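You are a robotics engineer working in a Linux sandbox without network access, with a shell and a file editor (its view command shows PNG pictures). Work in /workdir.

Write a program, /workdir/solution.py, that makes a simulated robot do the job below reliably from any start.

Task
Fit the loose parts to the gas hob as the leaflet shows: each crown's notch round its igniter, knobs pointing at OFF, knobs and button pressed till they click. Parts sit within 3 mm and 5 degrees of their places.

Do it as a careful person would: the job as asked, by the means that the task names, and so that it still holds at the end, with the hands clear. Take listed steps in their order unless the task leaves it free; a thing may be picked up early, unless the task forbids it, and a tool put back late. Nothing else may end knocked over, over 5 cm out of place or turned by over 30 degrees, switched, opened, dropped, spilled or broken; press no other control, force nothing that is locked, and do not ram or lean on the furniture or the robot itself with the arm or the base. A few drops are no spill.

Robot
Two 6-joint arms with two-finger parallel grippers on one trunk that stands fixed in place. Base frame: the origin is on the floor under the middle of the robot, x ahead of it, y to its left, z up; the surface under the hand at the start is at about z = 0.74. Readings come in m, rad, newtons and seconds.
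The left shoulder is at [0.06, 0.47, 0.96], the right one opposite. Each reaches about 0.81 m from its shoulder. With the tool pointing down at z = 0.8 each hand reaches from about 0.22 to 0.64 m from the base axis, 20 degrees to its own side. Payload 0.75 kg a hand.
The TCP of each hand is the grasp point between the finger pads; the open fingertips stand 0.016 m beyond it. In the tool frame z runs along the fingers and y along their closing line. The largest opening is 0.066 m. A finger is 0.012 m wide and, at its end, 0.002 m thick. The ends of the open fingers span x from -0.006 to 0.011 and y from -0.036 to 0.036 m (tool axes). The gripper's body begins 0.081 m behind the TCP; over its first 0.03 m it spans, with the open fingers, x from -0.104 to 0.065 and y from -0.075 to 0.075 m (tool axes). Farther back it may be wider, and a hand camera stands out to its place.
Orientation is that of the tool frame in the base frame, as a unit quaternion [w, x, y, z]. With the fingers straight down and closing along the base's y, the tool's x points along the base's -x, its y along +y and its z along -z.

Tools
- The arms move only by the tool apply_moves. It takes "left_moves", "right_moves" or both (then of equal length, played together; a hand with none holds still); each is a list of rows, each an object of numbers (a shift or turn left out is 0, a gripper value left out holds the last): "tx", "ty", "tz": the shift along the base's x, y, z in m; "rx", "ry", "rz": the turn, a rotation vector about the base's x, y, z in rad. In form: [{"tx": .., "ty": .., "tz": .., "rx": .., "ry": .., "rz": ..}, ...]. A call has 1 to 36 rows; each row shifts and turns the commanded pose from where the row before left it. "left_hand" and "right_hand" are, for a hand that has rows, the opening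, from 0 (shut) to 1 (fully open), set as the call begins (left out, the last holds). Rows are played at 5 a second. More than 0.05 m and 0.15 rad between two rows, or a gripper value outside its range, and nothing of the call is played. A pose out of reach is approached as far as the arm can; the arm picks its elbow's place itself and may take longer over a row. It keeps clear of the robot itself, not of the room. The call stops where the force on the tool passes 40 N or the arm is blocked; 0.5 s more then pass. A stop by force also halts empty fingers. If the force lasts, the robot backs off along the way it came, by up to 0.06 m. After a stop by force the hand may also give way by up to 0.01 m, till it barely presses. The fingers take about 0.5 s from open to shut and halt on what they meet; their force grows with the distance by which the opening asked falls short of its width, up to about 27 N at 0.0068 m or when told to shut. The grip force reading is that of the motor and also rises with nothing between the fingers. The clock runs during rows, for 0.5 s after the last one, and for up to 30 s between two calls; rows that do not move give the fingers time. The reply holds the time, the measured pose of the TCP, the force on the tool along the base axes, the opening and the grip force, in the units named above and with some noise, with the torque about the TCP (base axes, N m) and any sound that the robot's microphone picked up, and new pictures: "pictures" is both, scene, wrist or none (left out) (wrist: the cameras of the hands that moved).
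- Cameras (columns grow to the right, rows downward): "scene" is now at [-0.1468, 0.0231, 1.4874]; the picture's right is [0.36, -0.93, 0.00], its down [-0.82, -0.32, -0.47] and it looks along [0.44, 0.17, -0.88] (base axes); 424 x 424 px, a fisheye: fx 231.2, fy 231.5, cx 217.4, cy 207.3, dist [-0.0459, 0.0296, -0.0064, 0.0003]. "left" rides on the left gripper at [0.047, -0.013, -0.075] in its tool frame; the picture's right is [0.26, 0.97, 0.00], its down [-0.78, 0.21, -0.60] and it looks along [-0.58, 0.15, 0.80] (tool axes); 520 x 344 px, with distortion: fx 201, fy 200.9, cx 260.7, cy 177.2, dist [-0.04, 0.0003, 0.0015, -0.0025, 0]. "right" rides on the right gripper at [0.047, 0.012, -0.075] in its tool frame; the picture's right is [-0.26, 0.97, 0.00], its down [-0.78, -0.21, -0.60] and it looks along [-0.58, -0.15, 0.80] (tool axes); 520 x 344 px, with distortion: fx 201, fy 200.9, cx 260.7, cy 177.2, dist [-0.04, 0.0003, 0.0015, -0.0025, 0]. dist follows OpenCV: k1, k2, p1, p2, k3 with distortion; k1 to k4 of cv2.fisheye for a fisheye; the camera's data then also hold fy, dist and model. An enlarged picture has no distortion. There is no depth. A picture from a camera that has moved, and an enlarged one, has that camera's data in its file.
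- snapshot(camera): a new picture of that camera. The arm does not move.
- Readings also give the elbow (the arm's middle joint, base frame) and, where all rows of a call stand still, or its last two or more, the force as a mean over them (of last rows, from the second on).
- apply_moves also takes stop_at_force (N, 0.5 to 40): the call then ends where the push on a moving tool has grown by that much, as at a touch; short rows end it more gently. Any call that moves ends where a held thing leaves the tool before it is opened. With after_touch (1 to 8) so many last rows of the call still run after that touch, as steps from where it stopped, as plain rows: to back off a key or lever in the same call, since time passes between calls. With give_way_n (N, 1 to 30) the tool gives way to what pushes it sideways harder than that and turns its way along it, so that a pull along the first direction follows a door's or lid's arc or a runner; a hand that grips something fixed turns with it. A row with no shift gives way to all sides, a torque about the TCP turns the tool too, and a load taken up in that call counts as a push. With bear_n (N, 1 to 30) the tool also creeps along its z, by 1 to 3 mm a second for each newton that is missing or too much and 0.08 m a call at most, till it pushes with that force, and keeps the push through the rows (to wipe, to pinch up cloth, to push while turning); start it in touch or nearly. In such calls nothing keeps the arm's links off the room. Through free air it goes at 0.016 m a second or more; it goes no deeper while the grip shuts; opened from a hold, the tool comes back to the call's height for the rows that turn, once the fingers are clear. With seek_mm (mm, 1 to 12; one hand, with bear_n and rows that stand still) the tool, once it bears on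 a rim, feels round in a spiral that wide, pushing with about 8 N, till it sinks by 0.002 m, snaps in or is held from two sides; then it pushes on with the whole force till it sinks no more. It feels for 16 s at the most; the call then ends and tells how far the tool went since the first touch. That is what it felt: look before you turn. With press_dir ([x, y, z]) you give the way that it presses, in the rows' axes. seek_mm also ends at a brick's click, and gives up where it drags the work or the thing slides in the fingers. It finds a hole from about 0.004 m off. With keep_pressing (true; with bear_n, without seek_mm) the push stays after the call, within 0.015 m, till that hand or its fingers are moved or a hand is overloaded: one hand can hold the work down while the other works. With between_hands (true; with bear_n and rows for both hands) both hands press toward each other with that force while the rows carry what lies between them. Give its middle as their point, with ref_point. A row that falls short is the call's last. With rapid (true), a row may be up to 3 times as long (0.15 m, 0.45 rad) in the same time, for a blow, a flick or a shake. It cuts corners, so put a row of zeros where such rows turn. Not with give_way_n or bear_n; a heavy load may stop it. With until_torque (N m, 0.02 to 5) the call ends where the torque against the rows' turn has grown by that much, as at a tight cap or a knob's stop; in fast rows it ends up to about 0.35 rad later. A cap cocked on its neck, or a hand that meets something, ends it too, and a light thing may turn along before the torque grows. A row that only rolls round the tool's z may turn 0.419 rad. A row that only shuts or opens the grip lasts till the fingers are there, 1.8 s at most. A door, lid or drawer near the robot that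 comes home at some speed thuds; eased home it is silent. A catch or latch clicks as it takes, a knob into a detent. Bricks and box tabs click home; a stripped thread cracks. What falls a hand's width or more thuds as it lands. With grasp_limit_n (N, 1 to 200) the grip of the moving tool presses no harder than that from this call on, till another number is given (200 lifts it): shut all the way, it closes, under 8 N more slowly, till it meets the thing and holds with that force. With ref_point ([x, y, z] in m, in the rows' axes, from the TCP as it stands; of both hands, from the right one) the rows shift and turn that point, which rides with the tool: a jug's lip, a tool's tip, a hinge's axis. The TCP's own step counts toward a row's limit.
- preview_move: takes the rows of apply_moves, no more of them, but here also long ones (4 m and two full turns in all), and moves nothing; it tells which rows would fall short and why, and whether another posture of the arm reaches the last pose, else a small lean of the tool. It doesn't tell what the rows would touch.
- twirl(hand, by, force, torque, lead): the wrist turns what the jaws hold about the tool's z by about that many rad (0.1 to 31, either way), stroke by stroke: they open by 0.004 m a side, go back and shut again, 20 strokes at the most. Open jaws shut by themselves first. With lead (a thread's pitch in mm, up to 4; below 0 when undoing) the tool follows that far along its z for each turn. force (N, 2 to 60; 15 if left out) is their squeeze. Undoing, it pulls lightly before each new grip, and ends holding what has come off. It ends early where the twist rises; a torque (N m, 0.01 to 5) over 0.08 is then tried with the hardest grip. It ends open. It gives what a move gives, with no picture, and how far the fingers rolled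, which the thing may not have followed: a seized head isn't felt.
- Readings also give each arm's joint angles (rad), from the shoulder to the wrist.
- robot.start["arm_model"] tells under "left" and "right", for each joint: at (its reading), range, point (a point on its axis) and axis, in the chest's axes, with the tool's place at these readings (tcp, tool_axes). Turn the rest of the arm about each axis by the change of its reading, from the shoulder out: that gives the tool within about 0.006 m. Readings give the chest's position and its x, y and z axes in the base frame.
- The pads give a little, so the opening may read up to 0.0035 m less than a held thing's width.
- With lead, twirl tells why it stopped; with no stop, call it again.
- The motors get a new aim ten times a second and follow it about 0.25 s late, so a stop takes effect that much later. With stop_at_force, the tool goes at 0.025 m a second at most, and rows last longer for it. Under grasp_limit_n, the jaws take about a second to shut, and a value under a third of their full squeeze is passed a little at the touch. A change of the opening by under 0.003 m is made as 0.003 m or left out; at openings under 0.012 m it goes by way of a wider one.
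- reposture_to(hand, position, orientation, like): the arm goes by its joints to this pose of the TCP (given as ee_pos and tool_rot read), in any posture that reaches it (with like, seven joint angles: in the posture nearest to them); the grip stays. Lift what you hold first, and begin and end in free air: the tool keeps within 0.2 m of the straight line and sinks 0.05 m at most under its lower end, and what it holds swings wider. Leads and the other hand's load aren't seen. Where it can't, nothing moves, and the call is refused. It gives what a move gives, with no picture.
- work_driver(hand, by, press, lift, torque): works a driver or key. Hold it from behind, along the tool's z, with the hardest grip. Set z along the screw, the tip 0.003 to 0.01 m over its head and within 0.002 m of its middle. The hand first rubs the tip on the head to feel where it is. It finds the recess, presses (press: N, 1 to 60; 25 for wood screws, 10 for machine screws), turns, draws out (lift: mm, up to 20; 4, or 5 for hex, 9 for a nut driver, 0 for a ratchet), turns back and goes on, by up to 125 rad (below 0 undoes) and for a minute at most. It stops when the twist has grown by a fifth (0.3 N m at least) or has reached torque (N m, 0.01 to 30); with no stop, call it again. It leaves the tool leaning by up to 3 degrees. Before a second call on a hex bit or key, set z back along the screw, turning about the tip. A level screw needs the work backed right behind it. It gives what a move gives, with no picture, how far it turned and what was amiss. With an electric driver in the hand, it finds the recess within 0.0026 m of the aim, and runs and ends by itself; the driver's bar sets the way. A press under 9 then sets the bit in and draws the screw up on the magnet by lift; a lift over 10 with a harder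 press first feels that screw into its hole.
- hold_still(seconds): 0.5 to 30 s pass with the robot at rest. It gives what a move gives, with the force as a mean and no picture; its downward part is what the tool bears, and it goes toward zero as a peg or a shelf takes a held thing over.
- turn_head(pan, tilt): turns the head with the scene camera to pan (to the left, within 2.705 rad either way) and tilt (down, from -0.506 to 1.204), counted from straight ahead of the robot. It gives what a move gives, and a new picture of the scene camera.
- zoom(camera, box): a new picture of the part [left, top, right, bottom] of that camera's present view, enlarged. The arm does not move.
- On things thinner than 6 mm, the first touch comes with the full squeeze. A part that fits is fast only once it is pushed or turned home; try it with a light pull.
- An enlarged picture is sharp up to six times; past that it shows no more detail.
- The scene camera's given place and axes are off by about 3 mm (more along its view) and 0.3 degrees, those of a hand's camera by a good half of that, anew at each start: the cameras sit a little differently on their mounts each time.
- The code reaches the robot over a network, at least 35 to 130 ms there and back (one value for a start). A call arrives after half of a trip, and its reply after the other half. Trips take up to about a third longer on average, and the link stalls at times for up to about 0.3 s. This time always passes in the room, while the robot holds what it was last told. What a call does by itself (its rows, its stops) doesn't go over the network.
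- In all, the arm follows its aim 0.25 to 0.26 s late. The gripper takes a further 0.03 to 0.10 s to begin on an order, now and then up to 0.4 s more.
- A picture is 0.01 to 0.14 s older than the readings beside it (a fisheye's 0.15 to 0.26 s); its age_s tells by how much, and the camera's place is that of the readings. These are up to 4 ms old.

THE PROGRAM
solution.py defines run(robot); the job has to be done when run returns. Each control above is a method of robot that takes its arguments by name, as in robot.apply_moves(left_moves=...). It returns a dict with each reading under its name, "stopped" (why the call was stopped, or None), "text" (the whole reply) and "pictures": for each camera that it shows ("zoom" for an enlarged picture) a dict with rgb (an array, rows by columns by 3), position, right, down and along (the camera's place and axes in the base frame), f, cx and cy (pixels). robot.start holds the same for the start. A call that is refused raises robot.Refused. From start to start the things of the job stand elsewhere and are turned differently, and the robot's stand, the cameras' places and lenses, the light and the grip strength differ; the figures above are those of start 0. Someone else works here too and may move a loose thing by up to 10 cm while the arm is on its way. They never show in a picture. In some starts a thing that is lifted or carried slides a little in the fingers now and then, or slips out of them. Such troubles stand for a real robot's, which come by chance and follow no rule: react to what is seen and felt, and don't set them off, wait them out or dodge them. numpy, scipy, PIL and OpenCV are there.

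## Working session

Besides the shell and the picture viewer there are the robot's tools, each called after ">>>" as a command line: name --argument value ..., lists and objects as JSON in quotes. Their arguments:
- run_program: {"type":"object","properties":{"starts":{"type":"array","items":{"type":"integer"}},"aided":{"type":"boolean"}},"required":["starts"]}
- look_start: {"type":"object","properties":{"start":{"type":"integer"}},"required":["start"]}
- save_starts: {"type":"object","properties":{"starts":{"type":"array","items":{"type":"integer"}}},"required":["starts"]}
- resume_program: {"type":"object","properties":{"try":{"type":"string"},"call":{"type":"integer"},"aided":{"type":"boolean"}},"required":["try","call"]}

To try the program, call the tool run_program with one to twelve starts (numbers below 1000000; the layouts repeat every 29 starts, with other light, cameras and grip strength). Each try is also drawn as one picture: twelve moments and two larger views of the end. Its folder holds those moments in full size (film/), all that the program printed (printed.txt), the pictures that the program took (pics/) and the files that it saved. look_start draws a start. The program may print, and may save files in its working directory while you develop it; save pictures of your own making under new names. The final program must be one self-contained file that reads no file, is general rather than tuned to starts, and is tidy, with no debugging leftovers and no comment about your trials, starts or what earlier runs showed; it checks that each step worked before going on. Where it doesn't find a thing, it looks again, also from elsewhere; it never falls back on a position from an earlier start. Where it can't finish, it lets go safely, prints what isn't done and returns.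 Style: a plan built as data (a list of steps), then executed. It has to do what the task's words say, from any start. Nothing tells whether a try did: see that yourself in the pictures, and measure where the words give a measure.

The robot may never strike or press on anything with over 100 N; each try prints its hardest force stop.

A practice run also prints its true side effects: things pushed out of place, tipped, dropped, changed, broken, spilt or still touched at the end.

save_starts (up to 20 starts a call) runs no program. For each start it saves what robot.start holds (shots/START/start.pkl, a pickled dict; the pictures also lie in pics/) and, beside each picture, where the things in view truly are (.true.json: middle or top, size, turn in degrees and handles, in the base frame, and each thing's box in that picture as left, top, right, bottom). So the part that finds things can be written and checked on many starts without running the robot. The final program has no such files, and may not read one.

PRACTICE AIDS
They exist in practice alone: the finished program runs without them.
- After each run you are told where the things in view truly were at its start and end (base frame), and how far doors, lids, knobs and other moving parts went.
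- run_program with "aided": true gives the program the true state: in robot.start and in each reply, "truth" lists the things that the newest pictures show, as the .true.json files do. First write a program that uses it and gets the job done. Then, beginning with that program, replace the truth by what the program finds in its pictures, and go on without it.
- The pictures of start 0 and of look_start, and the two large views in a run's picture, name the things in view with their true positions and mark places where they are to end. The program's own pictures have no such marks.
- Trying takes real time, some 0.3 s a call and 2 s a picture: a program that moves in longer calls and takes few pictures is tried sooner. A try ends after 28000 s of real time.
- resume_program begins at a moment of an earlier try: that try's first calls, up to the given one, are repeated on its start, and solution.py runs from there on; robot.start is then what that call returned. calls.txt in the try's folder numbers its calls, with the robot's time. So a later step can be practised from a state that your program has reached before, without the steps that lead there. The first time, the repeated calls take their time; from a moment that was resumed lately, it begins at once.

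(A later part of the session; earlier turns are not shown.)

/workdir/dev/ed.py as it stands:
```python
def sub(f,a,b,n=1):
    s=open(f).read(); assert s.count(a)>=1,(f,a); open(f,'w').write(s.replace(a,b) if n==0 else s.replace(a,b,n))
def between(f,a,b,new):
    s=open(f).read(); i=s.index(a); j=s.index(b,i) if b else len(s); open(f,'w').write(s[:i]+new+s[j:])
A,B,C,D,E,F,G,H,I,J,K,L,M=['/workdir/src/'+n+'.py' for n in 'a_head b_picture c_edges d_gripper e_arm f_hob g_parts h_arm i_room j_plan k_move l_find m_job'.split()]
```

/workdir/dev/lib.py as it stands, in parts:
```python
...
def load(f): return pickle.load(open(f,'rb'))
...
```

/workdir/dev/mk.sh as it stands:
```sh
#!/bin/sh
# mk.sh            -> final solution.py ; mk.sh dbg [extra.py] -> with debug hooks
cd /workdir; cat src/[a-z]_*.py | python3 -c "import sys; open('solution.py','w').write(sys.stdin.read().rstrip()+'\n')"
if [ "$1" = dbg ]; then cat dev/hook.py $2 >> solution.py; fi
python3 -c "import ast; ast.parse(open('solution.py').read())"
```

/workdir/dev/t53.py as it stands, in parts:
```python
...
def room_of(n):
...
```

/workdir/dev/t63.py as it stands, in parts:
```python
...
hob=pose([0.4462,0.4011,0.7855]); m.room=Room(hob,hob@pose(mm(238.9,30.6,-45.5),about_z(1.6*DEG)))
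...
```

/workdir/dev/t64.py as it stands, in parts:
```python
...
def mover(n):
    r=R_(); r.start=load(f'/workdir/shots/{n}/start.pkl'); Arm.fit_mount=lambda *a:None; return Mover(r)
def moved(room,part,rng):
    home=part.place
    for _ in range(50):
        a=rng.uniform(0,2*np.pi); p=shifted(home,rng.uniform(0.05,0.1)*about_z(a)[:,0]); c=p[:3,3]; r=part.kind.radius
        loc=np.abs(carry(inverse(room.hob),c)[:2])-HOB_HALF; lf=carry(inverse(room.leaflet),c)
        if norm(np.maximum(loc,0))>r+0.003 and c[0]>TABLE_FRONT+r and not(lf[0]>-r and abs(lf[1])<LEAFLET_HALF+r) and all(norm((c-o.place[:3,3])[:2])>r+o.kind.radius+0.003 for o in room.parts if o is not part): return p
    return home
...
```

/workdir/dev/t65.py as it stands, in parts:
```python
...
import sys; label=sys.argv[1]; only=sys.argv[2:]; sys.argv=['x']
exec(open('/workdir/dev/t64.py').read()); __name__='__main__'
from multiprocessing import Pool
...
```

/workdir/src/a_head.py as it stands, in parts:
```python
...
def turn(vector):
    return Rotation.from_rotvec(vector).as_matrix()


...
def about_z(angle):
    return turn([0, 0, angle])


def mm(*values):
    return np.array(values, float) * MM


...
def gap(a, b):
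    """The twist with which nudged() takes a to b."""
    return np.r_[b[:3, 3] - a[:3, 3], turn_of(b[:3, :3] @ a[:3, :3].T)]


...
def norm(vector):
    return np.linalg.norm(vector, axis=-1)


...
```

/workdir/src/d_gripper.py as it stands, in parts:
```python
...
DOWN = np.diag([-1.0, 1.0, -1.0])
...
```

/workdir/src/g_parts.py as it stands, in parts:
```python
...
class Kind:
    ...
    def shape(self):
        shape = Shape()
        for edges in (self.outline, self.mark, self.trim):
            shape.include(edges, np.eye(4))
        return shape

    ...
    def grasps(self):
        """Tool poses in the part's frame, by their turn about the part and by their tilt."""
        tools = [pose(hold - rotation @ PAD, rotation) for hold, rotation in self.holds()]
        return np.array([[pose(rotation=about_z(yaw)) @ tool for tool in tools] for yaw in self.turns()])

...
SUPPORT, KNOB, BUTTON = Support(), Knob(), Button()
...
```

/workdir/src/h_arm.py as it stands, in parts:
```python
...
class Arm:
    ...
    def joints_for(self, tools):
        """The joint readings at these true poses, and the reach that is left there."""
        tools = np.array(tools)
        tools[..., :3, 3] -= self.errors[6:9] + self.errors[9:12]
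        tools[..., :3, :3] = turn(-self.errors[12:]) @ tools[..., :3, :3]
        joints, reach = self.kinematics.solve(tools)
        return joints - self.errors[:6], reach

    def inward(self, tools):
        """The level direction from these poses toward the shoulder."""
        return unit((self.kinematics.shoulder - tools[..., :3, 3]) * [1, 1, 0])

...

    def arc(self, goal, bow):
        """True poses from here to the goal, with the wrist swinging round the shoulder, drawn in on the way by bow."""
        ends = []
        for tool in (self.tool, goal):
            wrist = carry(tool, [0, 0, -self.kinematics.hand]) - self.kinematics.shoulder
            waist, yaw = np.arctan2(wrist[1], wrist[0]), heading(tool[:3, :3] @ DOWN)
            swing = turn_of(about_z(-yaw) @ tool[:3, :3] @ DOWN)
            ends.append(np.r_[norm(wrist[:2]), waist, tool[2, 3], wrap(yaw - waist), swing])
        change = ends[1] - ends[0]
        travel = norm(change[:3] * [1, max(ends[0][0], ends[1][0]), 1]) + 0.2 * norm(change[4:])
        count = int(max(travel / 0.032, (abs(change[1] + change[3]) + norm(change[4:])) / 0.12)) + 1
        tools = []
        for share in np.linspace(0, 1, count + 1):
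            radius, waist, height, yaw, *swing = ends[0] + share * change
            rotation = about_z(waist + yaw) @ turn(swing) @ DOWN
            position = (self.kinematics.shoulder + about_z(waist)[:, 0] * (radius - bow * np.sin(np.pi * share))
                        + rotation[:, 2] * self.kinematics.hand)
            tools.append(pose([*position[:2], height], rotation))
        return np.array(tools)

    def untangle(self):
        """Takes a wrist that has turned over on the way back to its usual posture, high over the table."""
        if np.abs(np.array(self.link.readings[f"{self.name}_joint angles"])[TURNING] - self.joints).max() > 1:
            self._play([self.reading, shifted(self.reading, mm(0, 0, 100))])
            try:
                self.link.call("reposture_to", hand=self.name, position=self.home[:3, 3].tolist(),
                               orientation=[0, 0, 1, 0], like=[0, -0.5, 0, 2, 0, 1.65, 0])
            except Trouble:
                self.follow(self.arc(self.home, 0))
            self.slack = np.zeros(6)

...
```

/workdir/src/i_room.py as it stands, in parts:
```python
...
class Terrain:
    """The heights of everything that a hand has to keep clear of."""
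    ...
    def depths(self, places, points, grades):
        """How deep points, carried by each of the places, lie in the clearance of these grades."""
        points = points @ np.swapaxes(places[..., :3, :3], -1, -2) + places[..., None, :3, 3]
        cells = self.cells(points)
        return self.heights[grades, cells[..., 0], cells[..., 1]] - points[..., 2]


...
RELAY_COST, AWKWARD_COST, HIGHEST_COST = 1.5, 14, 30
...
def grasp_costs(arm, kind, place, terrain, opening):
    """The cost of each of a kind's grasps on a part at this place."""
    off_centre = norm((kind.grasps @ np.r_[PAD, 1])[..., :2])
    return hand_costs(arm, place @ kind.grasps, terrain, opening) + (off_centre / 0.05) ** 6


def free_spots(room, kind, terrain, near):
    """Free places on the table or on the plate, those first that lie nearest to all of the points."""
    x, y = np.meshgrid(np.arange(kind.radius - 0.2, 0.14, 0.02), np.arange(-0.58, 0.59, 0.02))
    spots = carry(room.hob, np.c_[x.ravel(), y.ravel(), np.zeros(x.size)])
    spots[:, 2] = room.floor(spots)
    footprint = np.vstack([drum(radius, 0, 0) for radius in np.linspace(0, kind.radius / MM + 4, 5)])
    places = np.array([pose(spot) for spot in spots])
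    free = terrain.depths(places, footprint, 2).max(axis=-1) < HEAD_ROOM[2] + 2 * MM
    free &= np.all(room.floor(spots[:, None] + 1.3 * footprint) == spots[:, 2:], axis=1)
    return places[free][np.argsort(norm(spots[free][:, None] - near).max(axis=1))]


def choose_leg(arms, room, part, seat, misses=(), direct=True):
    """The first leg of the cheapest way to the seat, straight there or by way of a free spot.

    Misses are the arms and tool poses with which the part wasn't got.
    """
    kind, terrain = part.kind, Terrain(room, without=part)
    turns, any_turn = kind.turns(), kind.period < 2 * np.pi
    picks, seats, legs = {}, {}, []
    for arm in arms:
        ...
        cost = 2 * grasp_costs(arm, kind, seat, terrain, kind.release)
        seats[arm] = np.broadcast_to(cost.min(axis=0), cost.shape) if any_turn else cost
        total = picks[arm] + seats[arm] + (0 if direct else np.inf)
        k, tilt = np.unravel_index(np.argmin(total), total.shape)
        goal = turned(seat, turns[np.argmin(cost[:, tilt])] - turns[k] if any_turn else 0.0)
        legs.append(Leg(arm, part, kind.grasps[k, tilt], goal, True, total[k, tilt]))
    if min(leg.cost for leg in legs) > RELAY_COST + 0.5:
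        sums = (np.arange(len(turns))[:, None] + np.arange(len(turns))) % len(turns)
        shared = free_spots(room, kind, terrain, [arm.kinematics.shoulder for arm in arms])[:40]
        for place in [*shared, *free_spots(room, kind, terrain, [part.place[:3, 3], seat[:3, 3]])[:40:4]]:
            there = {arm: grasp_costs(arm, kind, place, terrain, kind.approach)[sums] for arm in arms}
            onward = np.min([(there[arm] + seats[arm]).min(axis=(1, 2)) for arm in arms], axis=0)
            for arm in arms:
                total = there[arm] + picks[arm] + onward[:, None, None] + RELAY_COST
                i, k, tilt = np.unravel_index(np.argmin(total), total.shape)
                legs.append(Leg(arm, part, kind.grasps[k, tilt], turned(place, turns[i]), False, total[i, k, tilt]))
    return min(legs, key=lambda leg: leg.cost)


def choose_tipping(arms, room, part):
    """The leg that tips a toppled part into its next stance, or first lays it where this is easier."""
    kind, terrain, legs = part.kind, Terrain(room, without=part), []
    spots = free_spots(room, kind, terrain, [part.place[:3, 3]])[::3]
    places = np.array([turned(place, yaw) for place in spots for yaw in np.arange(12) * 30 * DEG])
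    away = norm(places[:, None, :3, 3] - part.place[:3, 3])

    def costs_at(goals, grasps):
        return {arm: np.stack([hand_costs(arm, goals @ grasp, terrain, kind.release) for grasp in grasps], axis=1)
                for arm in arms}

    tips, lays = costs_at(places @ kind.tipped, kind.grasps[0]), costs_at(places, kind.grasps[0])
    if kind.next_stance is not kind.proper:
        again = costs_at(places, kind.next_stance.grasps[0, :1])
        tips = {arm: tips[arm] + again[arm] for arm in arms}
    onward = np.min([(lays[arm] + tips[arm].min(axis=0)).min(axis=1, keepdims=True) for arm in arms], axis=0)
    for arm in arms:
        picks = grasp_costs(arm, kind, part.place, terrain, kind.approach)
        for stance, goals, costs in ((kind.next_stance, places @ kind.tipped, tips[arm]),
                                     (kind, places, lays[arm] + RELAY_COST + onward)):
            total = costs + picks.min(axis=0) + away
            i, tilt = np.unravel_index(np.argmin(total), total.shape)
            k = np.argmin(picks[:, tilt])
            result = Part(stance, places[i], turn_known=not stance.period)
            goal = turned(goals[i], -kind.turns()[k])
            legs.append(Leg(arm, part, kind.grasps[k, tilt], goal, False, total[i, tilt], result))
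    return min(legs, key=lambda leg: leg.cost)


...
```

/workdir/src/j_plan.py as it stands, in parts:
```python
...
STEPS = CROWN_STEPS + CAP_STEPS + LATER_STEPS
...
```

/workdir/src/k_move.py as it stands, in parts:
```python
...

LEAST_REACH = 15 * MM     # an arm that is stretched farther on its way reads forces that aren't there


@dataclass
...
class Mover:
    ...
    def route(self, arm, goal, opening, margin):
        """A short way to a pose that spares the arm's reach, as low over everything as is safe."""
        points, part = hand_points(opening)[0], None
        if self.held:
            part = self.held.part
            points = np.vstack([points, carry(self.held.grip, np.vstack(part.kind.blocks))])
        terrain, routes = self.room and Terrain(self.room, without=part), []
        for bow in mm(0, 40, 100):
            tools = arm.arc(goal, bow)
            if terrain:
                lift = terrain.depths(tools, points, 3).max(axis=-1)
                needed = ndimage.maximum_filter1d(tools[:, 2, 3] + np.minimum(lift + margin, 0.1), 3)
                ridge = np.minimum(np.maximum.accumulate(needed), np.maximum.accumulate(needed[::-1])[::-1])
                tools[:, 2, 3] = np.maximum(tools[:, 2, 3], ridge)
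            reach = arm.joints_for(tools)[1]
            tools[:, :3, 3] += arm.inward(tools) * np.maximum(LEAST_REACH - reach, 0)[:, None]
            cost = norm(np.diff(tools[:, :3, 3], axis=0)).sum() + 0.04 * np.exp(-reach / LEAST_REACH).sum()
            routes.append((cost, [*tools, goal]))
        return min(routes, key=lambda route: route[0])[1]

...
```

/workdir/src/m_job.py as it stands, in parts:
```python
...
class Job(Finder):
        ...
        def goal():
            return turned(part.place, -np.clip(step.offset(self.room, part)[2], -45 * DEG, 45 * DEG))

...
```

```bash
cd /workdir; python3 - <<'E'
exec(open('dev/ed.py').read())
sub(H,'''        """True poses from here to the goal, with the wrist swinging round the shoulder, drawn in on the way by bow."""''','''        """True poses from here to the goal; the wrist swings round the shoulder, by bow inside the farther end."""''')
sub(H,'''        tools = []
        for share in np.linspace(0, 1, count + 1):
            radius, waist, height, yaw, *swing = ends[0] + share * change
            rotation = about_z(waist + yaw) @ turn(swing) @ DOWN
            position = (self.kinematics.shoulder + about_z(waist)[:, 0] * (radius - bow * np.sin(np.pi * share))
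                        + rotation[:, 2] * self.kinematics.hand)
''','''        tools, widest = [], max(ends[0][0] - bow, ends[1][0] - bow, 0.3)
        for k in range(count + 1):
            radius, waist, height, yaw, *swing = ends[0] + change * k / count
            radius = np.clip(widest, radius - 0.03 * min(k, count - k), radius)
            rotation = about_z(waist + yaw) @ turn(swing) @ DOWN
            position = self.kinematics.shoulder + about_z(waist)[:, 0] * radius + rotation[:, 2] * self.kinematics.hand
''')
between(K,"        for bow in mm(0, 40, 100):","            reach = arm.joints_for(tools)[1]",'''        for bow in mm(0, 40, 100, 170):
            tools = arm.arc(goal, bow)
            lift = terrain.depths(tools, points, 3).max(axis=-1) + margin if terrain else np.zeros(len(tools))
            needed = ndimage.maximum_filter1d(tools[:, 2, 3] + np.minimum(lift, HIGHEST_LIFT), 3)
            ridge = np.minimum(np.maximum.accumulate(needed), np.maximum.accumulate(needed[::-1])[::-1])
            tools[:, 2, 3] = np.maximum(tools[:, 2, 3], ridge)
''')
sub(K,"            routes.append((cost, [*tools, goal]))","            routes.append((cost + 20 * np.maximum(lift - HIGHEST_LIFT, 0).sum(), [*tools, goal]))")
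sub(K,"aren't there\n","aren't there\nHIGHEST_LIFT = 0.1        # what stands higher than this over a way has to be gone round\n")
E
sed -n '/def route/,/def cross/p' src/k_move.py; export OMP_NUM_THREADS=1 OPENBLAS_NUM_THREADS=1; time timeout 570 python3 dev/t65.py new
```

```text
    def route(self, arm, goal, opening, margin):
        """A short way to a pose that spares the arm's reach, as low over everything as is safe."""
        points, part = hand_points(opening)[0], None
        if self.held:
            part = self.held.part
            points = np.vstack([points, carry(self.held.grip, np.vstack(part.kind.blocks))])
        terrain, routes = self.room and Terrain(self.room, without=part), []
        for bow in mm(0, 40, 100, 170):
            tools = arm.arc(goal, bow)
            lift = terrain.depths(tools, points, 3).max(axis=-1) + margin if terrain else np.zeros(len(tools))
            needed = ndimage.maximum_filter1d(tools[:, 2, 3] + np.minimum(lift, HIGHEST_LIFT), 3)
            ridge = np.minimum(np.maximum.accumulate(needed), np.maximum.accumulate(needed[::-1])[::-1])
            tools[:, 2, 3] = np.maximum(tools[:, 2, 3], ridge)
            reach = arm.joints_for(tools)[1]
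            tools[:, :3, 3] += arm.inward(tools) * np.maximum(LEAST_REACH - reach, 0)[:, None]
            cost = norm(np.diff(tools[:, :3, 3], axis=0)).sum() + 0.04 * np.exp(-reach / LEAST_REACH).sum()
            routes.append((cost + 20 * np.maximum(lift - HIGHEST_LIFT, 0).sum(), [*tools, goal]))
        return min(routes, key=lambda route: route[0])[1]

    def cross(self, arm, goal, opening=None):
4312 overlap g0>0 1 g2>0 3 reach<20 8 length 0.351 limits<0 0 jump>.5 10
1095 14 1 carry small crown 0 [0.49 0.02 0.78] [0.36 0.36 0.86] [-19.  14.  15.] [0.43 0.19 0.39]
3084 11 1 carry pan support 0 [0.62 0.91 0.81] [0.32 0.06 0.83] [-8. 12. 34.] [1.09 0.18 1.  ]
3510 17 1 carry medium crown 0 [0.32 0.07 0.78] [0.48 0.5  0.86] [-19.  11. 119.] [0.54 0.65 0.17]
865 10 1 park 1 [0.3  0.05 0.83] [ 0.27 -0.47  1.08] [-14.  -5.  67.] [0.63 0.46 0.07]
1605 20 1 park 1 [0.35 0.05 0.83] [ 0.27 -0.47  1.08] [-14.  -5.  49.] [0.64 0.38 0.08]
2900 9 0 view 0 [0.31 0.21 0.84] [0.31 0.22 0.88] [-22.  -5. 203.] [0.05 0.89 0.1 ]
518 6 1 carry small cap 1 [ 0.3  -0.16  0.77] [0.28 0.   0.8 ] [-20.  -6.  85.] [0.18 0.44 0.13]
495 6 0 approach knob 0 [0.29 0.04 0.79] [0.29 0.04 0.82] [-19.  -7. 112.] [0.13 0.55 0.15]
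108 0 1 carry small cap 1 [ 0.42 -0.15  0.77] [0.28 0.02 0.8 ] [-19.  -7.  87.] [0.28 0.49 0.1 ]
1391 18 1 carry medium crown 0 [0.34 0.03 0.78] [0.53 0.55 0.86] [-19.  -7.  79.] [0.62 0.44 0.18]
2217 28 1 carry medium cap 1 [ 0.51 -0.17  0.77] [0.29 0.   0.8 ] [-22.  -8.  89.] [0.31 0.46 0.06]
2500 3 1 carry medium cap 1 [ 0.46 -0.07  0.77] [ 0.31 -0.02  0.8 ] [-23.  -9.  70.] [0.18 0.4  0.05]
3813 21 1 carry medium crown 1 [ 0.55 -0.05  0.79] [0.32 0.05 0.81] [-20.  -9.  43.] [0.27 0.27 0.09]
384 4 1 carry small crown 1 [ 0.6  -0.2   0.79] [0.4  0.05 0.85] [-19.  -9.  60.] [0.36 0.41 0.07]
real	2m35.356s
user	4m35.047s
sys	0m14.825s
```

```bash
cd /workdir; python3 - <<'E'
import pickle,numpy as np
np.set_printoptions(suppress=True,linewidth=200)
P=pickle.load(open('/tmp/routes0.pkl','rb'))+pickle.load(open('/tmp/routes1.pkl','rb'))
I,A=pickle.load(open('/tmp/j_old.pkl','rb')); I,B=pickle.load(open('/tmp/j_new.pkl','rb'))
def show(i): p=P[i]; print(i,p['n'],p['stir'],p['tag'],p['arm'],p['start'][:3,3].round(2),p['goal'][:3,3].round(2),(A[i,:3]*1e3).round(0),A[i,3:].round(2),'->',(B[i,:3]*1e3).round(0),B[i,3:].round(2))
for i in np.where((B[:,0]>0)|(B[:,5]>0.45))[0]: show(i)
d=B[:,3]-A[:,3]; print(np.percentile(d,[1,10,50,75,90,99,100]).round(3))
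for i in np.argsort(-d)[:8]: show(i)
E
```

```text
187 2 0 carry medium cap 1 [ 0.68 -0.11  0.77] [0.29 0.08 0.8 ] [-20. -14.  33.] [0.45 0.12 0.31] -> [-20. -14.  33.] [0.46 0.12 0.56]
269 2 1 carry pan support 0 [0.48 0.99 0.81] [0.51 0.57 0.89] [-19. -13.  29.] [0.47 0.18 0.57] -> [-19. -13.  29.] [0.5  0.18 0.67]
1100 14 1 carry medium crown 1 [ 0.64 -0.05  0.78] [ 0.28 -0.    0.81] [-20. -14.  36.] [0.39 0.16 0.38] -> [-20. -14.  36.] [0.42 0.16 0.51]
1132 14 1 carry pan support 0 [0.58 0.9  0.81] [0.51 0.42 0.89] [-19. -13.  27.] [0.53 0.18 0.44] -> [-19. -13.  27.] [0.57 0.18 0.52]
1734 22 1 carry medium cap 1 [ 0.65 -0.11  0.77] [ 0.32 -0.09  0.8 ] [-20. -14.  44.] [0.35 0.2  0.41] -> [-20. -14.  44.] [0.37 0.2  0.52]
1951 26 0 carry medium crown 1 [ 0.63 -0.1   0.78] [ 0.28 -0.    0.81] [-20. -14.  53.] [0.38 0.26 0.31] -> [-20. -14.  53.] [0.4  0.26 0.52]
2034 26 1 carry medium crown 1 [ 0.69 -0.15  0.78] [ 0.28 -0.    0.81] [-20. -14.  33.] [0.46 0.17 0.24] -> [-20. -14.  33.] [0.47 0.17 0.55]
2676 5 1 carry knob 1 [ 0.26 -0.15  0.77] [0.28 0.02 0.8 ] [  0. -10.  91.] [0.2  0.46 0.14] -> [  0. -10.  91.] [0.2  0.46 0.14]
2785 7 1 carry medium crown 1 [ 0.67 -0.08  0.78] [ 0.34 -0.07  0.81] [-20. -14.  24.] [0.35 0.09 0.32] -> [-20. -14.  24.] [0.37 0.09 0.57]
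3084 11 1 carry pan support 0 [0.62 0.91 0.81] [0.32 0.06 0.83] [ 82. 102.  34.] [1.1  0.18 0.31] -> [-8. 12. 34.] [1.09 0.18 1.  ]
3402 15 1 carry pan support 0 [0.59 0.88 0.81] [0.56 0.37 0.89] [-20. -13.  36.] [0.55 0.22 0.39] -> [-19. -13.  36.] [0.57 0.22 0.64]
[-0.004  0.     0.003  0.016  0.03   0.046  0.077]
1101 14 1 park 1 [ 0.28 -0.    0.8 ] [ 0.27 -0.47  1.08] [-23. -11.  80.] [0.57 0.32 0.14] -> [-30. -11.  80.] [0.64 0.32 0.1 ]
1330 18 0 approach medium crown 0 [0.6  0.11 0.84] [0.61 0.09 0.83] [-25. -16.  40.] [0.26 0.29 0.13] -> [-20. -13.  43.] [0.34 0.29 0.23]
1078 14 0 approach knob 1 [ 0.46 -0.33  0.83] [ 0.45 -0.33  0.82] [-41. -33. 108.] [0.12 0.32 0.12] -> [-53. -36. 108.] [0.18 0.32 0.11]
448 6 0 approach medium crown 0 [0.63 0.16 0.84] [0.64 0.14 0.83] [-27. -21.  39.] [0.25 0.27 0.09] -> [-21. -15.  39.] [0.31 0.27 0.24]
2116 28 0 park 1 [ 0.28 -0.    0.8 ] [ 0.27 -0.47  1.08] [-28. -11. 118.] [0.56 0.46 0.12] -> [-30. -11. 118.] [0.63 0.46 0.1 ]
1023 14 0 park 1 [ 0.28 -0.    0.8 ] [ 0.27 -0.47  1.08] [-28. -11. 118.] [0.56 0.46 0.12] -> [-30. -11. 118.] [0.63 0.46 0.1 ]
857 10 1 approach knob 1 [ 0.32 -0.35  0.83] [ 0.31 -0.36  0.82] [-41. -33. 245.] [0.1  0.32 0.13] -> [-53. -34. 245.] [0.16 0.32 0.13]
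450 6 0 view 0 [0.48 0.27 0.85] [0.48 0.28 0.9 ] [-19. -11.  70.] [0.12 0.44 0.12] -> [-19. -11.  70.] [0.17 0.44 0.12]
```

```bash
cd /workdir; python3 - <<'E'
exec(open('dev/ed.py').read())
old=open('src_bak8/h_arm.py').read()
between(H,"    def arc(self","    def untangle",old[old.index("    def arc(self"):old.index("    def untangle")])
sub(H,'''            position = (self.kinematics.shoulder + about_z(waist)[:, 0] * (radius - bow * np.sin(np.pi * share))
                        + rotation[:, 2] * self.kinematics.hand)
''','''            radius = max(radius - bow * np.sin(np.pi * share), min(radius, 0.25))
            position = self.kinematics.shoulder + about_z(waist)[:, 0] * radius + rotation[:, 2] * self.kinematics.hand
''')
sub(K,"mm(0, 40, 100, 170)","mm(0, 40, 100, 180, 280)")
E
cat > dev/t66.py <<'E'
import pickle,numpy as np
np.set_printoptions(suppress=True,linewidth=200)
P=pickle.load(open('/tmp/routes0.pkl','rb'))+pickle.load(open('/tmp/routes1.pkl','rb'))
I,A=pickle.load(open('/tmp/j_old.pkl','rb')); I,B=pickle.load(open('/tmp/j_new.pkl','rb'))
def show(i): p=P[i]; print(i,p['n'],p['stir'],p['tag'],p['arm'],p['start'][:3,3].round(2),p['goal'][:3,3].round(2),(A[i,:3]*1e3).round(0),A[i,3:].round(2),'->',(B[i,:3]*1e3).round(0),B[i,3:].round(2))
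for i in np.where((B[:,0]>0)|(B[:,5]>0.45))[0]: show(i)
d=B[:,3]-A[:,3]; print((np.abs(d)>0.002).sum(),np.percentile(d,[1,10,50,75,90,99,100]).round(3))
for i in np.argsort(-np.abs(d))[:10]: show(i)
E
export OMP_NUM_THREADS=1 OPENBLAS_NUM_THREADS=1; timeout 570 python3 dev/t65.py new | head -5; python3 dev/t66.py
```

```text
4312 overlap g0>0 1 g2>0 2 reach<20 8 length 0.344 limits<0 0 jump>.5 3
3510 17 1 carry medium crown 0 [0.32 0.07 0.78] [0.48 0.5  0.86] [-26.  14. 120.] [0.52 0.64 0.14]
1095 14 1 carry small crown 0 [0.49 0.02 0.78] [0.36 0.36 0.86] [-19.  14.  15.] [0.41 0.19 0.19]
865 10 1 park 1 [0.3  0.05 0.83] [ 0.27 -0.47  1.08] [-14.  -5.  67.] [0.63 0.46 0.1 ]
1605 20 1 park 1 [0.35 0.05 0.83] [ 0.27 -0.47  1.08] [-14.  -5.  49.] [0.63 0.38 0.11]
269 2 1 carry pan support 0 [0.48 0.99 0.81] [0.51 0.57 0.89] [-19. -13.  29.] [0.47 0.18 0.57] -> [-19. -13.  29.] [0.47 0.18 0.57]
2676 5 1 carry knob 1 [ 0.26 -0.15  0.77] [0.28 0.02 0.8 ] [  0. -10.  91.] [0.2  0.46 0.14] -> [  0. -10.  91.] [0.2  0.46 0.14]
3084 11 1 carry pan support 0 [0.62 0.91 0.81] [0.32 0.06 0.83] [ 82. 102.  34.] [1.1  0.18 0.31] -> [-19. -13.  34.] [1.   0.18 4.48]
3838 21 1 carry pan support 0 [0.6  0.94 0.81] [0.5  0.52 0.89] [-19. -13.  36.] [0.47 0.19 0.97] -> [-19. -13.  36.] [0.47 0.19 0.97]
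1301 [0.    0.    0.    0.005 0.013 0.015 0.023]
3084 11 1 carry pan support 0 [0.62 0.91 0.81] [0.32 0.06 0.83] [ 82. 102.  34.] [1.1  0.18 0.31] -> [-19. -13.  34.] [1.   0.18 4.48]
1735 22 1 park 1 [ 0.32 -0.09  0.79] [ 0.27 -0.47  1.08] [-17. -11. 150.] [0.49 0.52 0.13] -> [-17. -11. 150.] [0.52 0.52 0.13]
1952 26 0 park 1 [ 0.28 -0.    0.8 ] [ 0.27 -0.47  1.08] [-30. -11. 151.] [0.56 0.54 0.13] -> [-30. -11. 151.] [0.59 0.54 0.13]
2035 26 1 park 1 [ 0.28 -0.    0.8 ] [ 0.27 -0.47  1.08] [-30. -11. 151.] [0.56 0.54 0.13] -> [-30. -11. 151.] [0.59 0.54 0.13]
1023 14 0 park 1 [ 0.28 -0.    0.8 ] [ 0.27 -0.47  1.08] [-28. -11. 118.] [0.56 0.46 0.12] -> [-28. -11. 118.] [0.59 0.46 0.12]
831 10 1 park 1 [ 0.29 -0.07  0.79] [ 0.27 -0.47  1.08] [-18. -12. 159.] [0.51 0.54 0.11] -> [-18. -12. 159.] [0.53 0.54 0.11]
752 10 0 park 1 [ 0.29 -0.07  0.79] [ 0.27 -0.47  1.08] [-17. -11. 159.] [0.51 0.54 0.11] -> [-17. -11. 159.] [0.53 0.54 0.11]
2116 28 0 park 1 [ 0.28 -0.    0.8 ] [ 0.27 -0.47  1.08] [-28. -11. 118.] [0.56 0.46 0.12] -> [-28. -11. 118.] [0.59 0.46 0.12]
455 6 0 approach small cap 1 [ 0.27 -0.47  1.08] [ 0.25 -0.1   0.82] [-57. -48. 157.] [0.46 0.54 0.09] -> [-62. -48. 157.] [0.48 0.54 0.09]
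731 10 0 park 1 [ 0.28 -0.05  0.8 ] [ 0.27 -0.47  1.08] [-27. -13. 109.] [0.52 0.51 0.12] -> [-27. -13. 109.] [0.54 0.51 0.12]
```

```bash
cd /workdir; python3 - <<'E'
exec(open('dev/ed.py').read())
old=open('src_bak8/h_arm.py').read()
between(H,"    def arc(self","    def untangle",old[old.index("    def arc(self"):old.index("    def untangle")])
between(K,"            reach = arm.joints_for(tools)[1]","        return min(routes",'''            joints, reach = arm.joints_for(tools)
            tools[:, :3, 3] += arm.inward(tools) * np.maximum(LEAST_REACH - reach, 0)[:, None]
            cost = norm(np.diff(tools[:, :3, 3], axis=0)).sum() + 0.04 * np.exp(-reach / LEAST_REACH).sum()
            whirl = np.maximum(np.abs(np.diff(joints, axis=0)) - 0.4, 0).sum()
            routes.append((cost + 0.1 * whirl + 20 * np.maximum(lift - HIGHEST_LIFT, 0).sum(), [*tools, goal]))
''')
between(I,"        shared = free_spots(room","            there = ",'''        shared = free_spots(room, kind, terrain, [arm.kinematics.shoulder for arm in arms])[:40]
        between = free_spots(room, kind, terrain, [part.place[:3, 3], seat[:3, 3]])[:40:4]
        for place in [*shared, *between, *free_spots(room, kind, terrain, [part.place[:3, 3]])[:90:9]]:
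            detour = RELAY_COST + 5 * max(norm(gap(part.place, place)[:3]) - 0.6, 0)
''')
sub(I,"onward[:, None, None] + RELAY_COST","onward[:, None, None] + detour")
E
sed -n '/^def choose_leg/,/^def choose_tip/p' src/i_room.py | tail -20
cat > dev/t67.py <<'E'
"""legs for awkward parts, with and without the near relays"""
import sys; sys.argv=['x']
exec(open('/workdir/dev/t64.py').read())
new=choose_leg; src=open('/workdir/src_bak8/i_room.py').read(); exec(src[src.index('def choose_leg'):src.index('def choose_tipping')]); old=choose_leg
rng=np.random.default_rng(5); from multiprocessing import Pool
def one(n):
    m=mover(n); room=room_of(n); out=[]; rng=np.random.default_rng(n)
    for part in room.parts:
        home=part.place; step=[s for s in STEPS if s.kind is part.kind][-1]
        for rep in range(1+3*(part.kind is SUPPORT)):
            part.place=moved(room,part,rng) if rep else home
            a,b=(f(m.arms,room,part,room.hob@step.seat) for f in(old,new))
            if norm(gap(a.goal,b.goal))>1e-6: out.append('%d %d %s %s | %s %.1f %s -> %s %.1f %s'%(n,rep,part.kind.name,part.place[:2,3].round(2),a.final,a.cost,a.goal[:2,3].round(2),b.final,b.cost,b.goal[:2,3].round(2)))
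        part.place=home
    return out
for o in Pool(2).map(one,range(29)): print(*o,sep='\n',end='\n'*bool(o))
E
export OMP_NUM_THREADS=1 OPENBLAS_NUM_THREADS=1; timeout 575 python3 dev/t67.py
```

```text
        total = picks[arm] + seats[arm] + (0 if direct else np.inf)
        k, tilt = np.unravel_index(np.argmin(total), total.shape)
        goal = turned(seat, turns[np.argmin(cost[:, tilt])] - turns[k] if any_turn else 0.0)
        legs.append(Leg(arm, part, kind.grasps[k, tilt], goal, True, total[k, tilt]))
    if min(leg.cost for leg in legs) > RELAY_COST + 0.5:
        sums = (np.arange(len(turns))[:, None] + np.arange(len(turns))) % len(turns)
        shared = free_spots(room, kind, terrain, [arm.kinematics.shoulder for arm in arms])[:40]
        between = free_spots(room, kind, terrain, [part.place[:3, 3], seat[:3, 3]])[:40:4]
        for place in [*shared, *between, *free_spots(room, kind, terrain, [part.place[:3, 3]])[:90:9]]:
            detour = RELAY_COST + 5 * max(norm(gap(part.place, place)[:3]) - 0.6, 0)
            there = {arm: grasp_costs(arm, kind, place, terrain, kind.approach)[sums] for arm in arms}
            onward = np.min([(there[arm] + seats[arm]).min(axis=(1, 2)) for arm in arms], axis=0)
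            for arm in arms:
                total = there[arm] + picks[arm] + onward[:, None, None] + detour
                i, k, tilt = np.unravel_index(np.argmin(total), total.shape)
                legs.append(Leg(arm, part, kind.grasps[k, tilt], turned(place, turns[i]), False, total[i, k, tilt]))
    return min(legs, key=lambda leg: leg.cost)


def choose_tipping(arms, room, part):Traceback (most recent call last):
  File "/workdir/dev/t67.py", line 16, in <module>
    for o in Pool(2).map(one,range(29)): print(*o,sep='\n',end='\n'*bool(o))
             ~~~~~~~~~~~^^^^^^^^^^^^^^^
    return self._map_async(func, iterable, mapstar, chunksize).get()
           ~~~~~~~~~~~~~~~~~~~~~~~~~~~~~~~~~~~~~~~~~~~~~~~~~~~~~~~^^
    raise self._value
    put(task)
    ~~~^^^^^^
    self._send_bytes(_ForkingPickler.dumps(obj))
                     ~~~~~~~~~~~~~~~~~~~~~^^^^^
    cls(buf, protocol).dump(obj)
    ~~~~~~~~~~~~~~~~~~~~~~~^^^^^
_pickle.PicklingError: Can't pickle <function one at 0x7f4a20c937e0>: import of module 'x' failed
```

```bash
cd /workdir; sed -i "s/^rng=np.random.default_rng(5);/__name__='__main__';/" dev/t67.py; export OMP_NUM_THREADS=1 OPENBLAS_NUM_THREADS=1; timeout 575 python3 dev/t67.py
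```

```text
10 3 pan support [0.73 0.84] | False 17.9 [0.47 0.27] -> False 18.0 [0.49 0.27]
```

```bash
cd /workdir; python3 dev/t63.py | head -16; cat >> dev/t63.py <<'E'
print('----')
kind=SUPPORT; terrain=Terrain(m.room,without=part); seat=hob@STEPS[8].seat
picks=grasp_costs(arm,kind,part.place,terrain,kind.approach); print(np.sort(picks.ravel())[:5], np.unravel_index(np.argsort(picks.ravel())[:5],picks.shape))
turns=kind.turns(); sums=(np.arange(len(turns))[:,None]+np.arange(len(turns)))%len(turns)
for place in free_spots(m.room,kind,terrain,[part.place[:3,3]])[:90:9]:
    there=grasp_costs(arm,kind,place,terrain,kind.approach)[sums]; print(place[:2,3].round(2),(there+picks).min().round(1))
E
python3 dev/t63.py | sed -n '/----/,$p'
```

```text
8.988094678234146 False [0.4207 0.7811 0.74  ]
pick (array([-0.3496,  1.1319,  0.7907, -0.8503,  0.7976,  1.3315]), np.float64(0.026757278357930958))
[0.663 0.8   0.826] [-0.35  1.05  0.84 -0.82  0.82  1.29] 30.9 [31. 11. -8.]
[0.649 0.815 0.826] [-0.4   0.98  0.97 -0.84  0.69  1.26] 45.2 [25. 10. -8.]
[0.635 0.828 0.826] [-0.45  0.93  1.09 -0.85  0.57  1.21] 59.5 [22. 10. -8.]
[0.619 0.839 0.826] [-0.49  0.87  1.19 -0.84  0.46  1.14] 73.8 [19. 10. -8.]
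[0.603 0.847 0.826] [-0.54  0.83  1.29 -0.82  0.35  1.05] 88.1 [17. 10. -8.]
[0.585 0.853 0.826] [-0.59  0.78  1.37 -0.74  0.24  0.9 ] 102.3 [16. 10. -9.]
[0.567 0.857 0.826] [-0.64  0.74  1.46 -0.51  0.15  0.59] 116.6 [14. 10. -9.]
[0.549 0.858 0.826] [-0.68  0.71  1.53  0.27  0.1  -0.27] 130.9 [13. 10. -9.]
[0.529 0.857 0.826] [-0.73  0.67  1.61  1.18  0.13 -1.25] 145.1 [ 12.  10. -10.]
[0.51  0.854 0.826] [-0.78  0.63  1.68  1.46  0.21 -1.62] 159.4 [ 11.  11. -10.]
[0.489 0.849 0.826] [-0.83  0.6   1.75  1.54  0.3  -1.79] 173.6 [ 10.  11. -10.]
[0.469 0.842 0.826] [-0.88  0.57  1.81  1.56  0.38 -1.9 ] 187.8 [  9.  11. -11.]
chosen: depth g0 [-33. -33. -33. -33. -33. -33. -33. -33. -33. -33. -33. -33. -33. -33. -33. -34. -36. -36.]
0.0 17 [16. 15. 13. 12. 10.  9.  7.  5.  4.  2.  1. -1. -3. -4. -6. -7. -9.]
----
[4.2012 4.9123    inf    inf    inf] (array([3, 3, 0, 0, 0]), array([39, 38,  0,  1,  4]))
[0.58 0.86] 7.2
[0.58 0.78] 7.3
[0.54 0.86] 7.1
[0.56 0.76] 7.3
[0.52 0.82] 7.1
[0.54 0.74] 7.4
[0.54 0.98] 7.9
[0.48 0.88] 7.1
[0.48 0.94] 7.2
[0.48 0.96] 7.2
```

```bash
cd /workdir; python3 - <<'E'
exec(open('dev/ed.py').read())
sub(I,"            detour = RELAY_COST + 5 * max(norm(gap(part.place, place)[:3]) - 0.6, 0)\n","            detour = RELAY_COST + 0.5 * strain * norm(gap(part.place, place)[:3])\n")
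sub(I,"        shared = free_spots(room","        strain = min(picks[arm].min() for arm in arms)      # an awkward grasp should carry only a short way\n        shared = free_spots(room")
E
python3 dev/t63.py | head -8;  export OMP_NUM_THREADS=1 OPENBLAS_NUM_THREADS=1; timeout 560 python3 dev/t67.py > /tmp/t67.txt; wc -l /tmp/t67.txt; awk '{print $3,$4}' /tmp/t67.txt | cut -d'[' -f1 | sort | uniq -c;  grep support /tmp/t67.txt; grep -v support /tmp/t67.txt | awk 'NR%4==0'
```

```text
9.492401736748432 False [0.4807 0.8011 0.74  ]
pick (array([-0.3496,  1.1319,  0.7907, -0.8503,  0.7976,  1.3315]), np.float64(0.026757278357930958))
[0.663 0.8   0.826] [-0.35  1.05  0.84 -0.82  0.82  1.29] 30.9 [31. 11. -8.]
[0.652 0.814 0.826] [-0.4   0.99  0.96 -0.83  0.69  1.24] 43.9 [26. 10. -8.]
[0.64  0.827 0.826] [-0.44  0.94  1.07 -0.82  0.57  1.17] 56.8 [22. 10. -8.]
[0.627 0.836 0.826] [-0.49  0.89  1.16 -0.8   0.45  1.08] 69.8 [20. 10. -8.]
[0.613 0.844 0.826] [-0.54  0.85  1.25 -0.73  0.34  0.94] 82.7 [18. 10. -8.]
[0.598 0.849 0.826] [-0.58  0.8   1.33 -0.58  0.24  0.71] 95.7 [16. 10. -9.]
14 /tmp/t67.txt
      2 knob 
      7 medium crown
      5 pan support
8 3 pan support [0.69 0.82] | False 9.6 [0.5 0.3] -> False 10.2 [0.54 0.72]
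10 3 pan support [0.73 0.84] | False 17.9 [0.47 0.27] -> True 19.1 [0.53 0.4 ]
11 1 pan support [0.76 0.83] | False 9.2 [0.47 0.42] -> False 10.3 [0.53 0.82]
11 2 pan support [0.71 0.88] | False 8.4 [0.47 0.42] -> False 9.3 [0.51 0.84]
14 3 pan support [0.61 0.95] | False 8.8 [0.49 0.32] -> False 9.5 [0.43 0.88]
16 0 medium crown [0.56 0.05] | False 3.9 [0.44 0.21] -> False 4.0 [0.44 0.17]
22 0 medium crown [ 0.6  -0.08] | False 6.0 [0.43 0.11] -> False 6.1 [0.49 0.07]
```

```bash
cd /workdir; python3 dev/t63.py | sed -n 8,16p; sed -n '/^class Kind/,/def fit/p' src/g_parts.py; sed -n '/^class Support/,/^class PushFit/p' src/g_parts.py
```

```text
[0.598 0.849 0.826] [-0.58  0.8   1.33 -0.58  0.24  0.71] 95.7 [16. 10. -9.]
[0.582 0.851 0.826] [-0.63  0.77  1.41 -0.18  0.16  0.24] 108.6 [15. 10. -9.]
[0.565 0.852 0.826] [-0.68  0.73  1.48  0.58  0.14 -0.61] 121.5 [14. 11. -9.]
[0.547 0.85  0.826] [-0.72  0.7   1.55  1.11  0.2  -1.23] 134.5 [13. 11. -9.]
[0.528 0.847 0.826] [-0.77  0.66  1.62  1.32  0.28 -1.53] 147.4 [ 12.  11. -10.]
[0.508 0.841 0.826] [-0.81  0.63  1.68  1.4   0.37 -1.71] 160.3 [ 11.  11. -10.]
[0.488 0.833 0.826] [-0.86  0.6   1.75  1.42  0.45 -1.83] 173.2 [ 10.  11. -10.]
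chosen: depth g0 [-33. -33. -33. -33. -33. -33. -33. -33. -33. -33. -33. -33. -33. -34. -36. -36.]
0.0 15 [16. 15. 13. 11.  9.  7.  6.  4.  2.  0. -2. -4. -5. -7. -9.]
class Kind:
    """What is known of a kind of part. Lengths are given in mm."""

    period = 0.0          # the turn after which it looks the same; 0 for a round part
    pitch = 2 * np.pi     # the turn after which it looks the same but for its mark
    clear_mark = 0.4      # how clearly its mark has to show to be trusted
    clearer_mark = 0.0    # how much more clearly, if that goes against a known turn
    least_mark = 1.0      # and how much of it
    clicks = False
    may_lean = True       # whether it can come to rest aslant
    headings = [0.0]      # the turns in which it is searched for
    tipping = np.ptp(TILTS)   # how far it is tipped back when it has fallen over
    headroom = 0.0        # and how high its middle has to be for that at the least

    def __init__(self, name, radius, height, level, width, hold):
        self.name = name
        self.proper, self.toppled = self, []      # the same part as it should stand, and as it shouldn't
        self.radius, self.height, self.level, self.width, self.hold = mm(radius, height, level, width, hold)
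        self.approach, self.release = np.minimum(self.width + mm(20, 12), WIDEST)
        # The outline is the same all round. The mark tells the turn; gaps are edges that the mark leaves out.
        self.outline, self.mark, self.gaps, self.trim = Shape(), Shape(), Shape(), Shape()
        self.underside = Shape()
        self.plan = self.outline
        self.blocks = [drum(radius, 0, height)]
        self.posts = [np.r_[0, 0, self.radius, self.height]]

    @cached_property
    def shape(self):
        shape = Shape()
        for edges in (self.outline, self.mark, self.trim):
            shape.include(edges, np.eye(4))
        return shape

    @cached_property
    def grasps(self):
        """Tool poses in the part's frame, by their turn about the part and by their tilt."""
        tools = [pose(hold - rotation @ PAD, rotation) for hold, rotation in self.holds()]
        return np.array([[pose(rotation=about_z(yaw)) @ tool for tool in tools] for yaw in self.turns()])

    def holds(self):
        return [(self.hold * UP, tool_rotation(0, tilt)) for tilt in TILTS]

    def turns(self):
        return np.arange(24) * 15 * DEG

    def span(self, grasp):
        """Its width between the fingers."""
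        return self.width

    def colour(self, picture, place, radius, percentile=50):
        """The colour on a circle at the height of the part's top."""
        pixels = picture.pixels(carry(place, drum(radius / MM, self.height / MM, self.height / MM)))
        seen = picture.sample(pixels[None])[0][picture.shows(pixels)]
        return np.percentile(seen, percentile, axis=0) if len(seen) else np.full(3, np.nan)

    def stands_out(self, picture, place):
        """The colour of the part's top less that of what lies round it."""
        return self.colour(picture, place, 0.6 * self.radius) - self.colour(picture, place, 1.2 * self.radius + 4 * MM)

    def shows_bore(self, picture, place):
        """Whether the middle of its top is darker than even the shaded side of the ring round it."""
        return (self.colour(picture, place, MM) - self.colour(picture, place, 6.5 * MM, 25))[0] < -0.2

    def fit(self, picture, expected, covariance, keep=0, turn_known=False):
class Support(Kind):
    period = np.pi / 2
    least_mark = 0.25

    def __init__(self):
        super().__init__("pan support", 74.5, 46, 13, 6, 43.5)
        for radius, shade, top, bottom in ((71.5, DARK, FAR, NEAR), (65.7, LIGHT, NEAR, FAR)):
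            self.outline.circle(mm(0, 0, 16.1), radius * MM, shade, facing=top)
            self.outline.circle(mm(0, 0, 9.4), radius * MM, shade, facing=bottom)
        bar = Shape()
        for start, end, outward in [((24, 2.7), (68, 2.7), (0, 1, 0)), ((24, -2.7), (68, -2.7), (0, -1, 0)),
                                    ((22, -1.5), (22, 1.5), (-1, 0, 0))]:
            bar.line(mm(*start, 45.5), mm(*end, 45.5), outward, DARK, facing=-np.array(outward), step=2 * MM)
            bar.line(mm(*start, 37.3), mm(*end, 37.3), outward, DARK, facing=outward, step=2 * MM)
        self.blocks, self.posts = [], []
        for angle in self.turns():
            place = pose(rotation=about_z(angle))
            self.mark.include(bar, place)
            self.blocks.append(carry(place, box((22, 74), (-3, 3), (37, 46))))
            self.blocks.append(carry(place, box((63, 74), (-4, 4), (0, 46))))
            self.posts += [np.r_[about_z(angle)[:2, 0] * r, mm(4, 46)] for r in mm(*range(25, 75, 5))]
        for angle in np.arange(16) * np.pi / 8:
            self.blocks.append(box((64.5, 71.5), (-14, 14), (9, 16)) @ about_z(angle).T)
        self.posts += [np.r_[about_z(angle)[:2, 0] * 68.5 * MM, mm(4, 16)] for angle in np.arange(72) * 5 * DEG]

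    def holds(self):
        return [([along, 0, self.hold], tool_rotation(yaw, tilt))
                for along in mm(30, 54) for yaw in (0, np.pi) for tilt in TILTS]

    def turns(self):
        return np.arange(4) * np.pi / 2


class PushFit(Kind):
```

```bash
cd /workdir; python3 - <<'E'
exec(open('dev/ed.py').read())
sub(I,'''def free_spots(room''','''def whirl_costs(arm, kind, start, end):
    """The cost of the forearm's rolling far over between two places of a part, by the part's turn and the grasp."""
    first, last = (arm.joints_for((place @ kind.grasps).reshape(-1, 4, 4))[0][:, 3].reshape(kind.grasps.shape[:2])
                   for place in (start, end))
    return np.maximum(np.abs(by_turn(last) - first) - 1.2, 0)


def by_turn(costs):
    """What is known by grasp at one place, for each turn of the part there."""
    turns = np.arange(len(costs))
    return costs[(turns[:, None] + turns) % len(turns)]


def free_spots(room''')
sub(I,"        sums = (np.arange(len(turns))[:, None] + np.arange(len(turns))) % len(turns)\n","")
sub(I,"{arm: grasp_costs(arm, kind, place, terrain, kind.approach)[sums] for arm in arms}","{arm: by_turn(grasp_costs(arm, kind, place, terrain, kind.approach)) for arm in arms}")
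sub(I,"total = there[arm] + picks[arm] + onward[:, None, None] + detour\n","total = there[arm] + picks[arm] + onward[:, None, None] + detour\n                total += whirl_costs(arm, kind, part.place, place)\n")
s=open(I).read(); a=s.index("def whirl_costs"); b=s.index("def by_turn"); c=s.index("def free_spots")
open(I,'w').write(s[:a]+s[b:c]+s[a:b]+s[c:])
E
python3 dev/t63.py | head -12;  export OMP_NUM_THREADS=1 OPENBLAS_NUM_THREADS=1; timeout 560 python3 dev/t67.py > /tmp/t67.txt; wc -l /tmp/t67.txt; cat /tmp/t67.txt | head -30
```

```text
9.493449911069812 False [0.5007 0.8211 0.74  ]
pick (array([-0.3496,  1.1319,  0.7907, -0.8503,  0.7976,  1.3315]), np.float64(0.026757278357930958))
[0.663 0.8   0.826] [-0.35  1.05  0.84 -0.82  0.82  1.29] 30.9 [31. 11. -8.]
[0.623 0.793 0.826] [-0.34  0.93  1.09 -0.94  0.82  1.52] 59.4 [22.  8. -8.]
[0.583 0.784 0.826] [-0.34  0.83  1.28 -1.02  0.84  1.7 ] 87.9 [19.  7. -8.]
[0.542 0.775 0.826] [-0.33  0.74  1.45 -1.06  0.88  1.86] 116.4 [16.  6. -9.]
[0.501 0.764 0.829] [-0.33  0.66  1.61 -1.08  0.92  2.  ] 144.9 [15.  5. -9.]
[0.501 0.764 0.829] [-0.33  0.66  1.61 -1.08  0.92  2.  ] 144.9 [-0. -0. -0.]
chosen: depth g0 [-33. -33. -33. -33. -36. -36.]
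0.0 5 [16. 10.  4. -3. -9.]
0.04 5 [16. 10.  4. -3. -9.]
0.1 5 [16. 10.  4. -3. -9.]
14 /tmp/t67.txt
7 0 medium crown [ 0.61 -0.09] | False 6.0 [0.43 0.11] -> False 6.1 [0.49 0.07]
8 3 pan support [0.69 0.82] | False 9.6 [0.5 0.3] -> False 10.2 [0.54 0.72]
8 0 knob [ 0.63 -0.3 ] | False 2.5 [0.31 0.02] -> True 2.5 [0.35 0.1 ]
9 0 medium crown [0.53 0.03] | False 3.4 [0.44 0.21] -> False 3.5 [0.44 0.19]
10 3 pan support [0.73 0.84] | False 17.9 [0.47 0.27] -> True 19.1 [0.53 0.4 ]
11 1 pan support [0.76 0.83] | False 9.2 [0.47 0.42] -> False 10.3 [0.49 0.42]
11 2 pan support [0.71 0.88] | False 8.4 [0.47 0.42] -> False 9.3 [0.49 0.42]
14 3 pan support [0.61 0.95] | False 8.8 [0.49 0.32] -> False 9.5 [0.43 0.88]
16 0 medium crown [0.56 0.05] | False 3.9 [0.44 0.21] -> False 4.0 [0.44 0.17]
17 0 medium crown [0.57 0.03] | False 4.2 [0.47 0.33] -> False 4.5 [0.39 0.17]
19 0 knob [ 0.33 -0.29] | False 2.1 [0.26 0.  ] -> True 2.1 [0.3 0.1]
20 0 medium crown [ 0.58 -0.05] | False 5.9 [0.43 0.11] -> False 6.0 [0.49 0.07]
22 0 medium crown [ 0.6  -0.08] | False 6.0 [0.43 0.11] -> False 6.1 [0.49 0.07]
23 0 medium crown [ 0.63 -0.14] | False 4.9 [0.36 0.08] -> False 5.0 [0.38 0.06]
```

```bash
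cd /workdir; export OMP_NUM_THREADS=1 OPENBLAS_NUM_THREADS=1; timeout 570 python3 dev/t65.py new | head -3; python3 dev/t66.py | head -9; awk 'length>120{print FILENAME": "FNR}' src/*.py; sh dev/mk.sh dbg
```

```text
4312 overlap g0>0 1 g2>0 2 reach<20 8 length 0.341 limits<0 0 jump>.5 1
3510 17 1 carry medium crown 0 [0.32 0.07 0.78] [0.48 0.5  0.86] [-26.  14. 120.] [0.52 0.64 0.14]
1095 14 1 carry small crown 0 [0.49 0.02 0.78] [0.36 0.36 0.86] [-19.  14.  15.] [0.41 0.19 0.19]
2676 5 1 carry knob 1 [ 0.26 -0.15  0.77] [0.28 0.02 0.8 ] [  0. -10.  91.] [0.2  0.46 0.14] -> [  0. -10.  91.] [0.2  0.46 0.14]
3084 11 1 carry pan support 0 [0.62 0.91 0.81] [0.32 0.06 0.83] [ 82. 102.  34.] [1.1  0.18 0.31] -> [-19. -13.  34.] [1.   0.18 4.48]
9 [0.    0.    0.    0.    0.    0.    0.012]
3084 11 1 carry pan support 0 [0.62 0.91 0.81] [0.32 0.06 0.83] [ 82. 102.  34.] [1.1  0.18 0.31] -> [-19. -13.  34.] [1.   0.18 4.48]
1427 18 1 view 0 [0.52 0.96 0.87] [ 0.32 -0.    0.83] [-19. -13.  57.] [1.02 0.4  0.1 ] -> [-19. -13.  57.] [1.01 0.4  0.12]
3838 21 1 carry pan support 0 [0.6  0.94 0.81] [0.5  0.52 0.89] [-19. -13.  36.] [0.47 0.19 0.97] -> [-19. -13.  36.] [0.49 0.19 0.37]
269 2 1 carry pan support 0 [0.48 0.99 0.81] [0.51 0.57 0.89] [-19. -13.  29.] [0.47 0.18 0.57] -> [-19. -13.  29.] [0.48 0.18 0.34]
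122 0 1 carry pan support 0 [0.37 0.88 0.81] [0.51 0.18 0.89] [-19. -13.  85.] [0.76 0.6  0.09] -> [-19. -13.  85.] [0.75 0.6  0.15]
2062 26 1 carry pan support 0 [0.36 0.86 0.81] [0.51 0.18 0.89] [-19. -13.  85.] [0.75 0.63 0.09] -> [-19. -13.  85.] [0.74 0.63 0.15]
```

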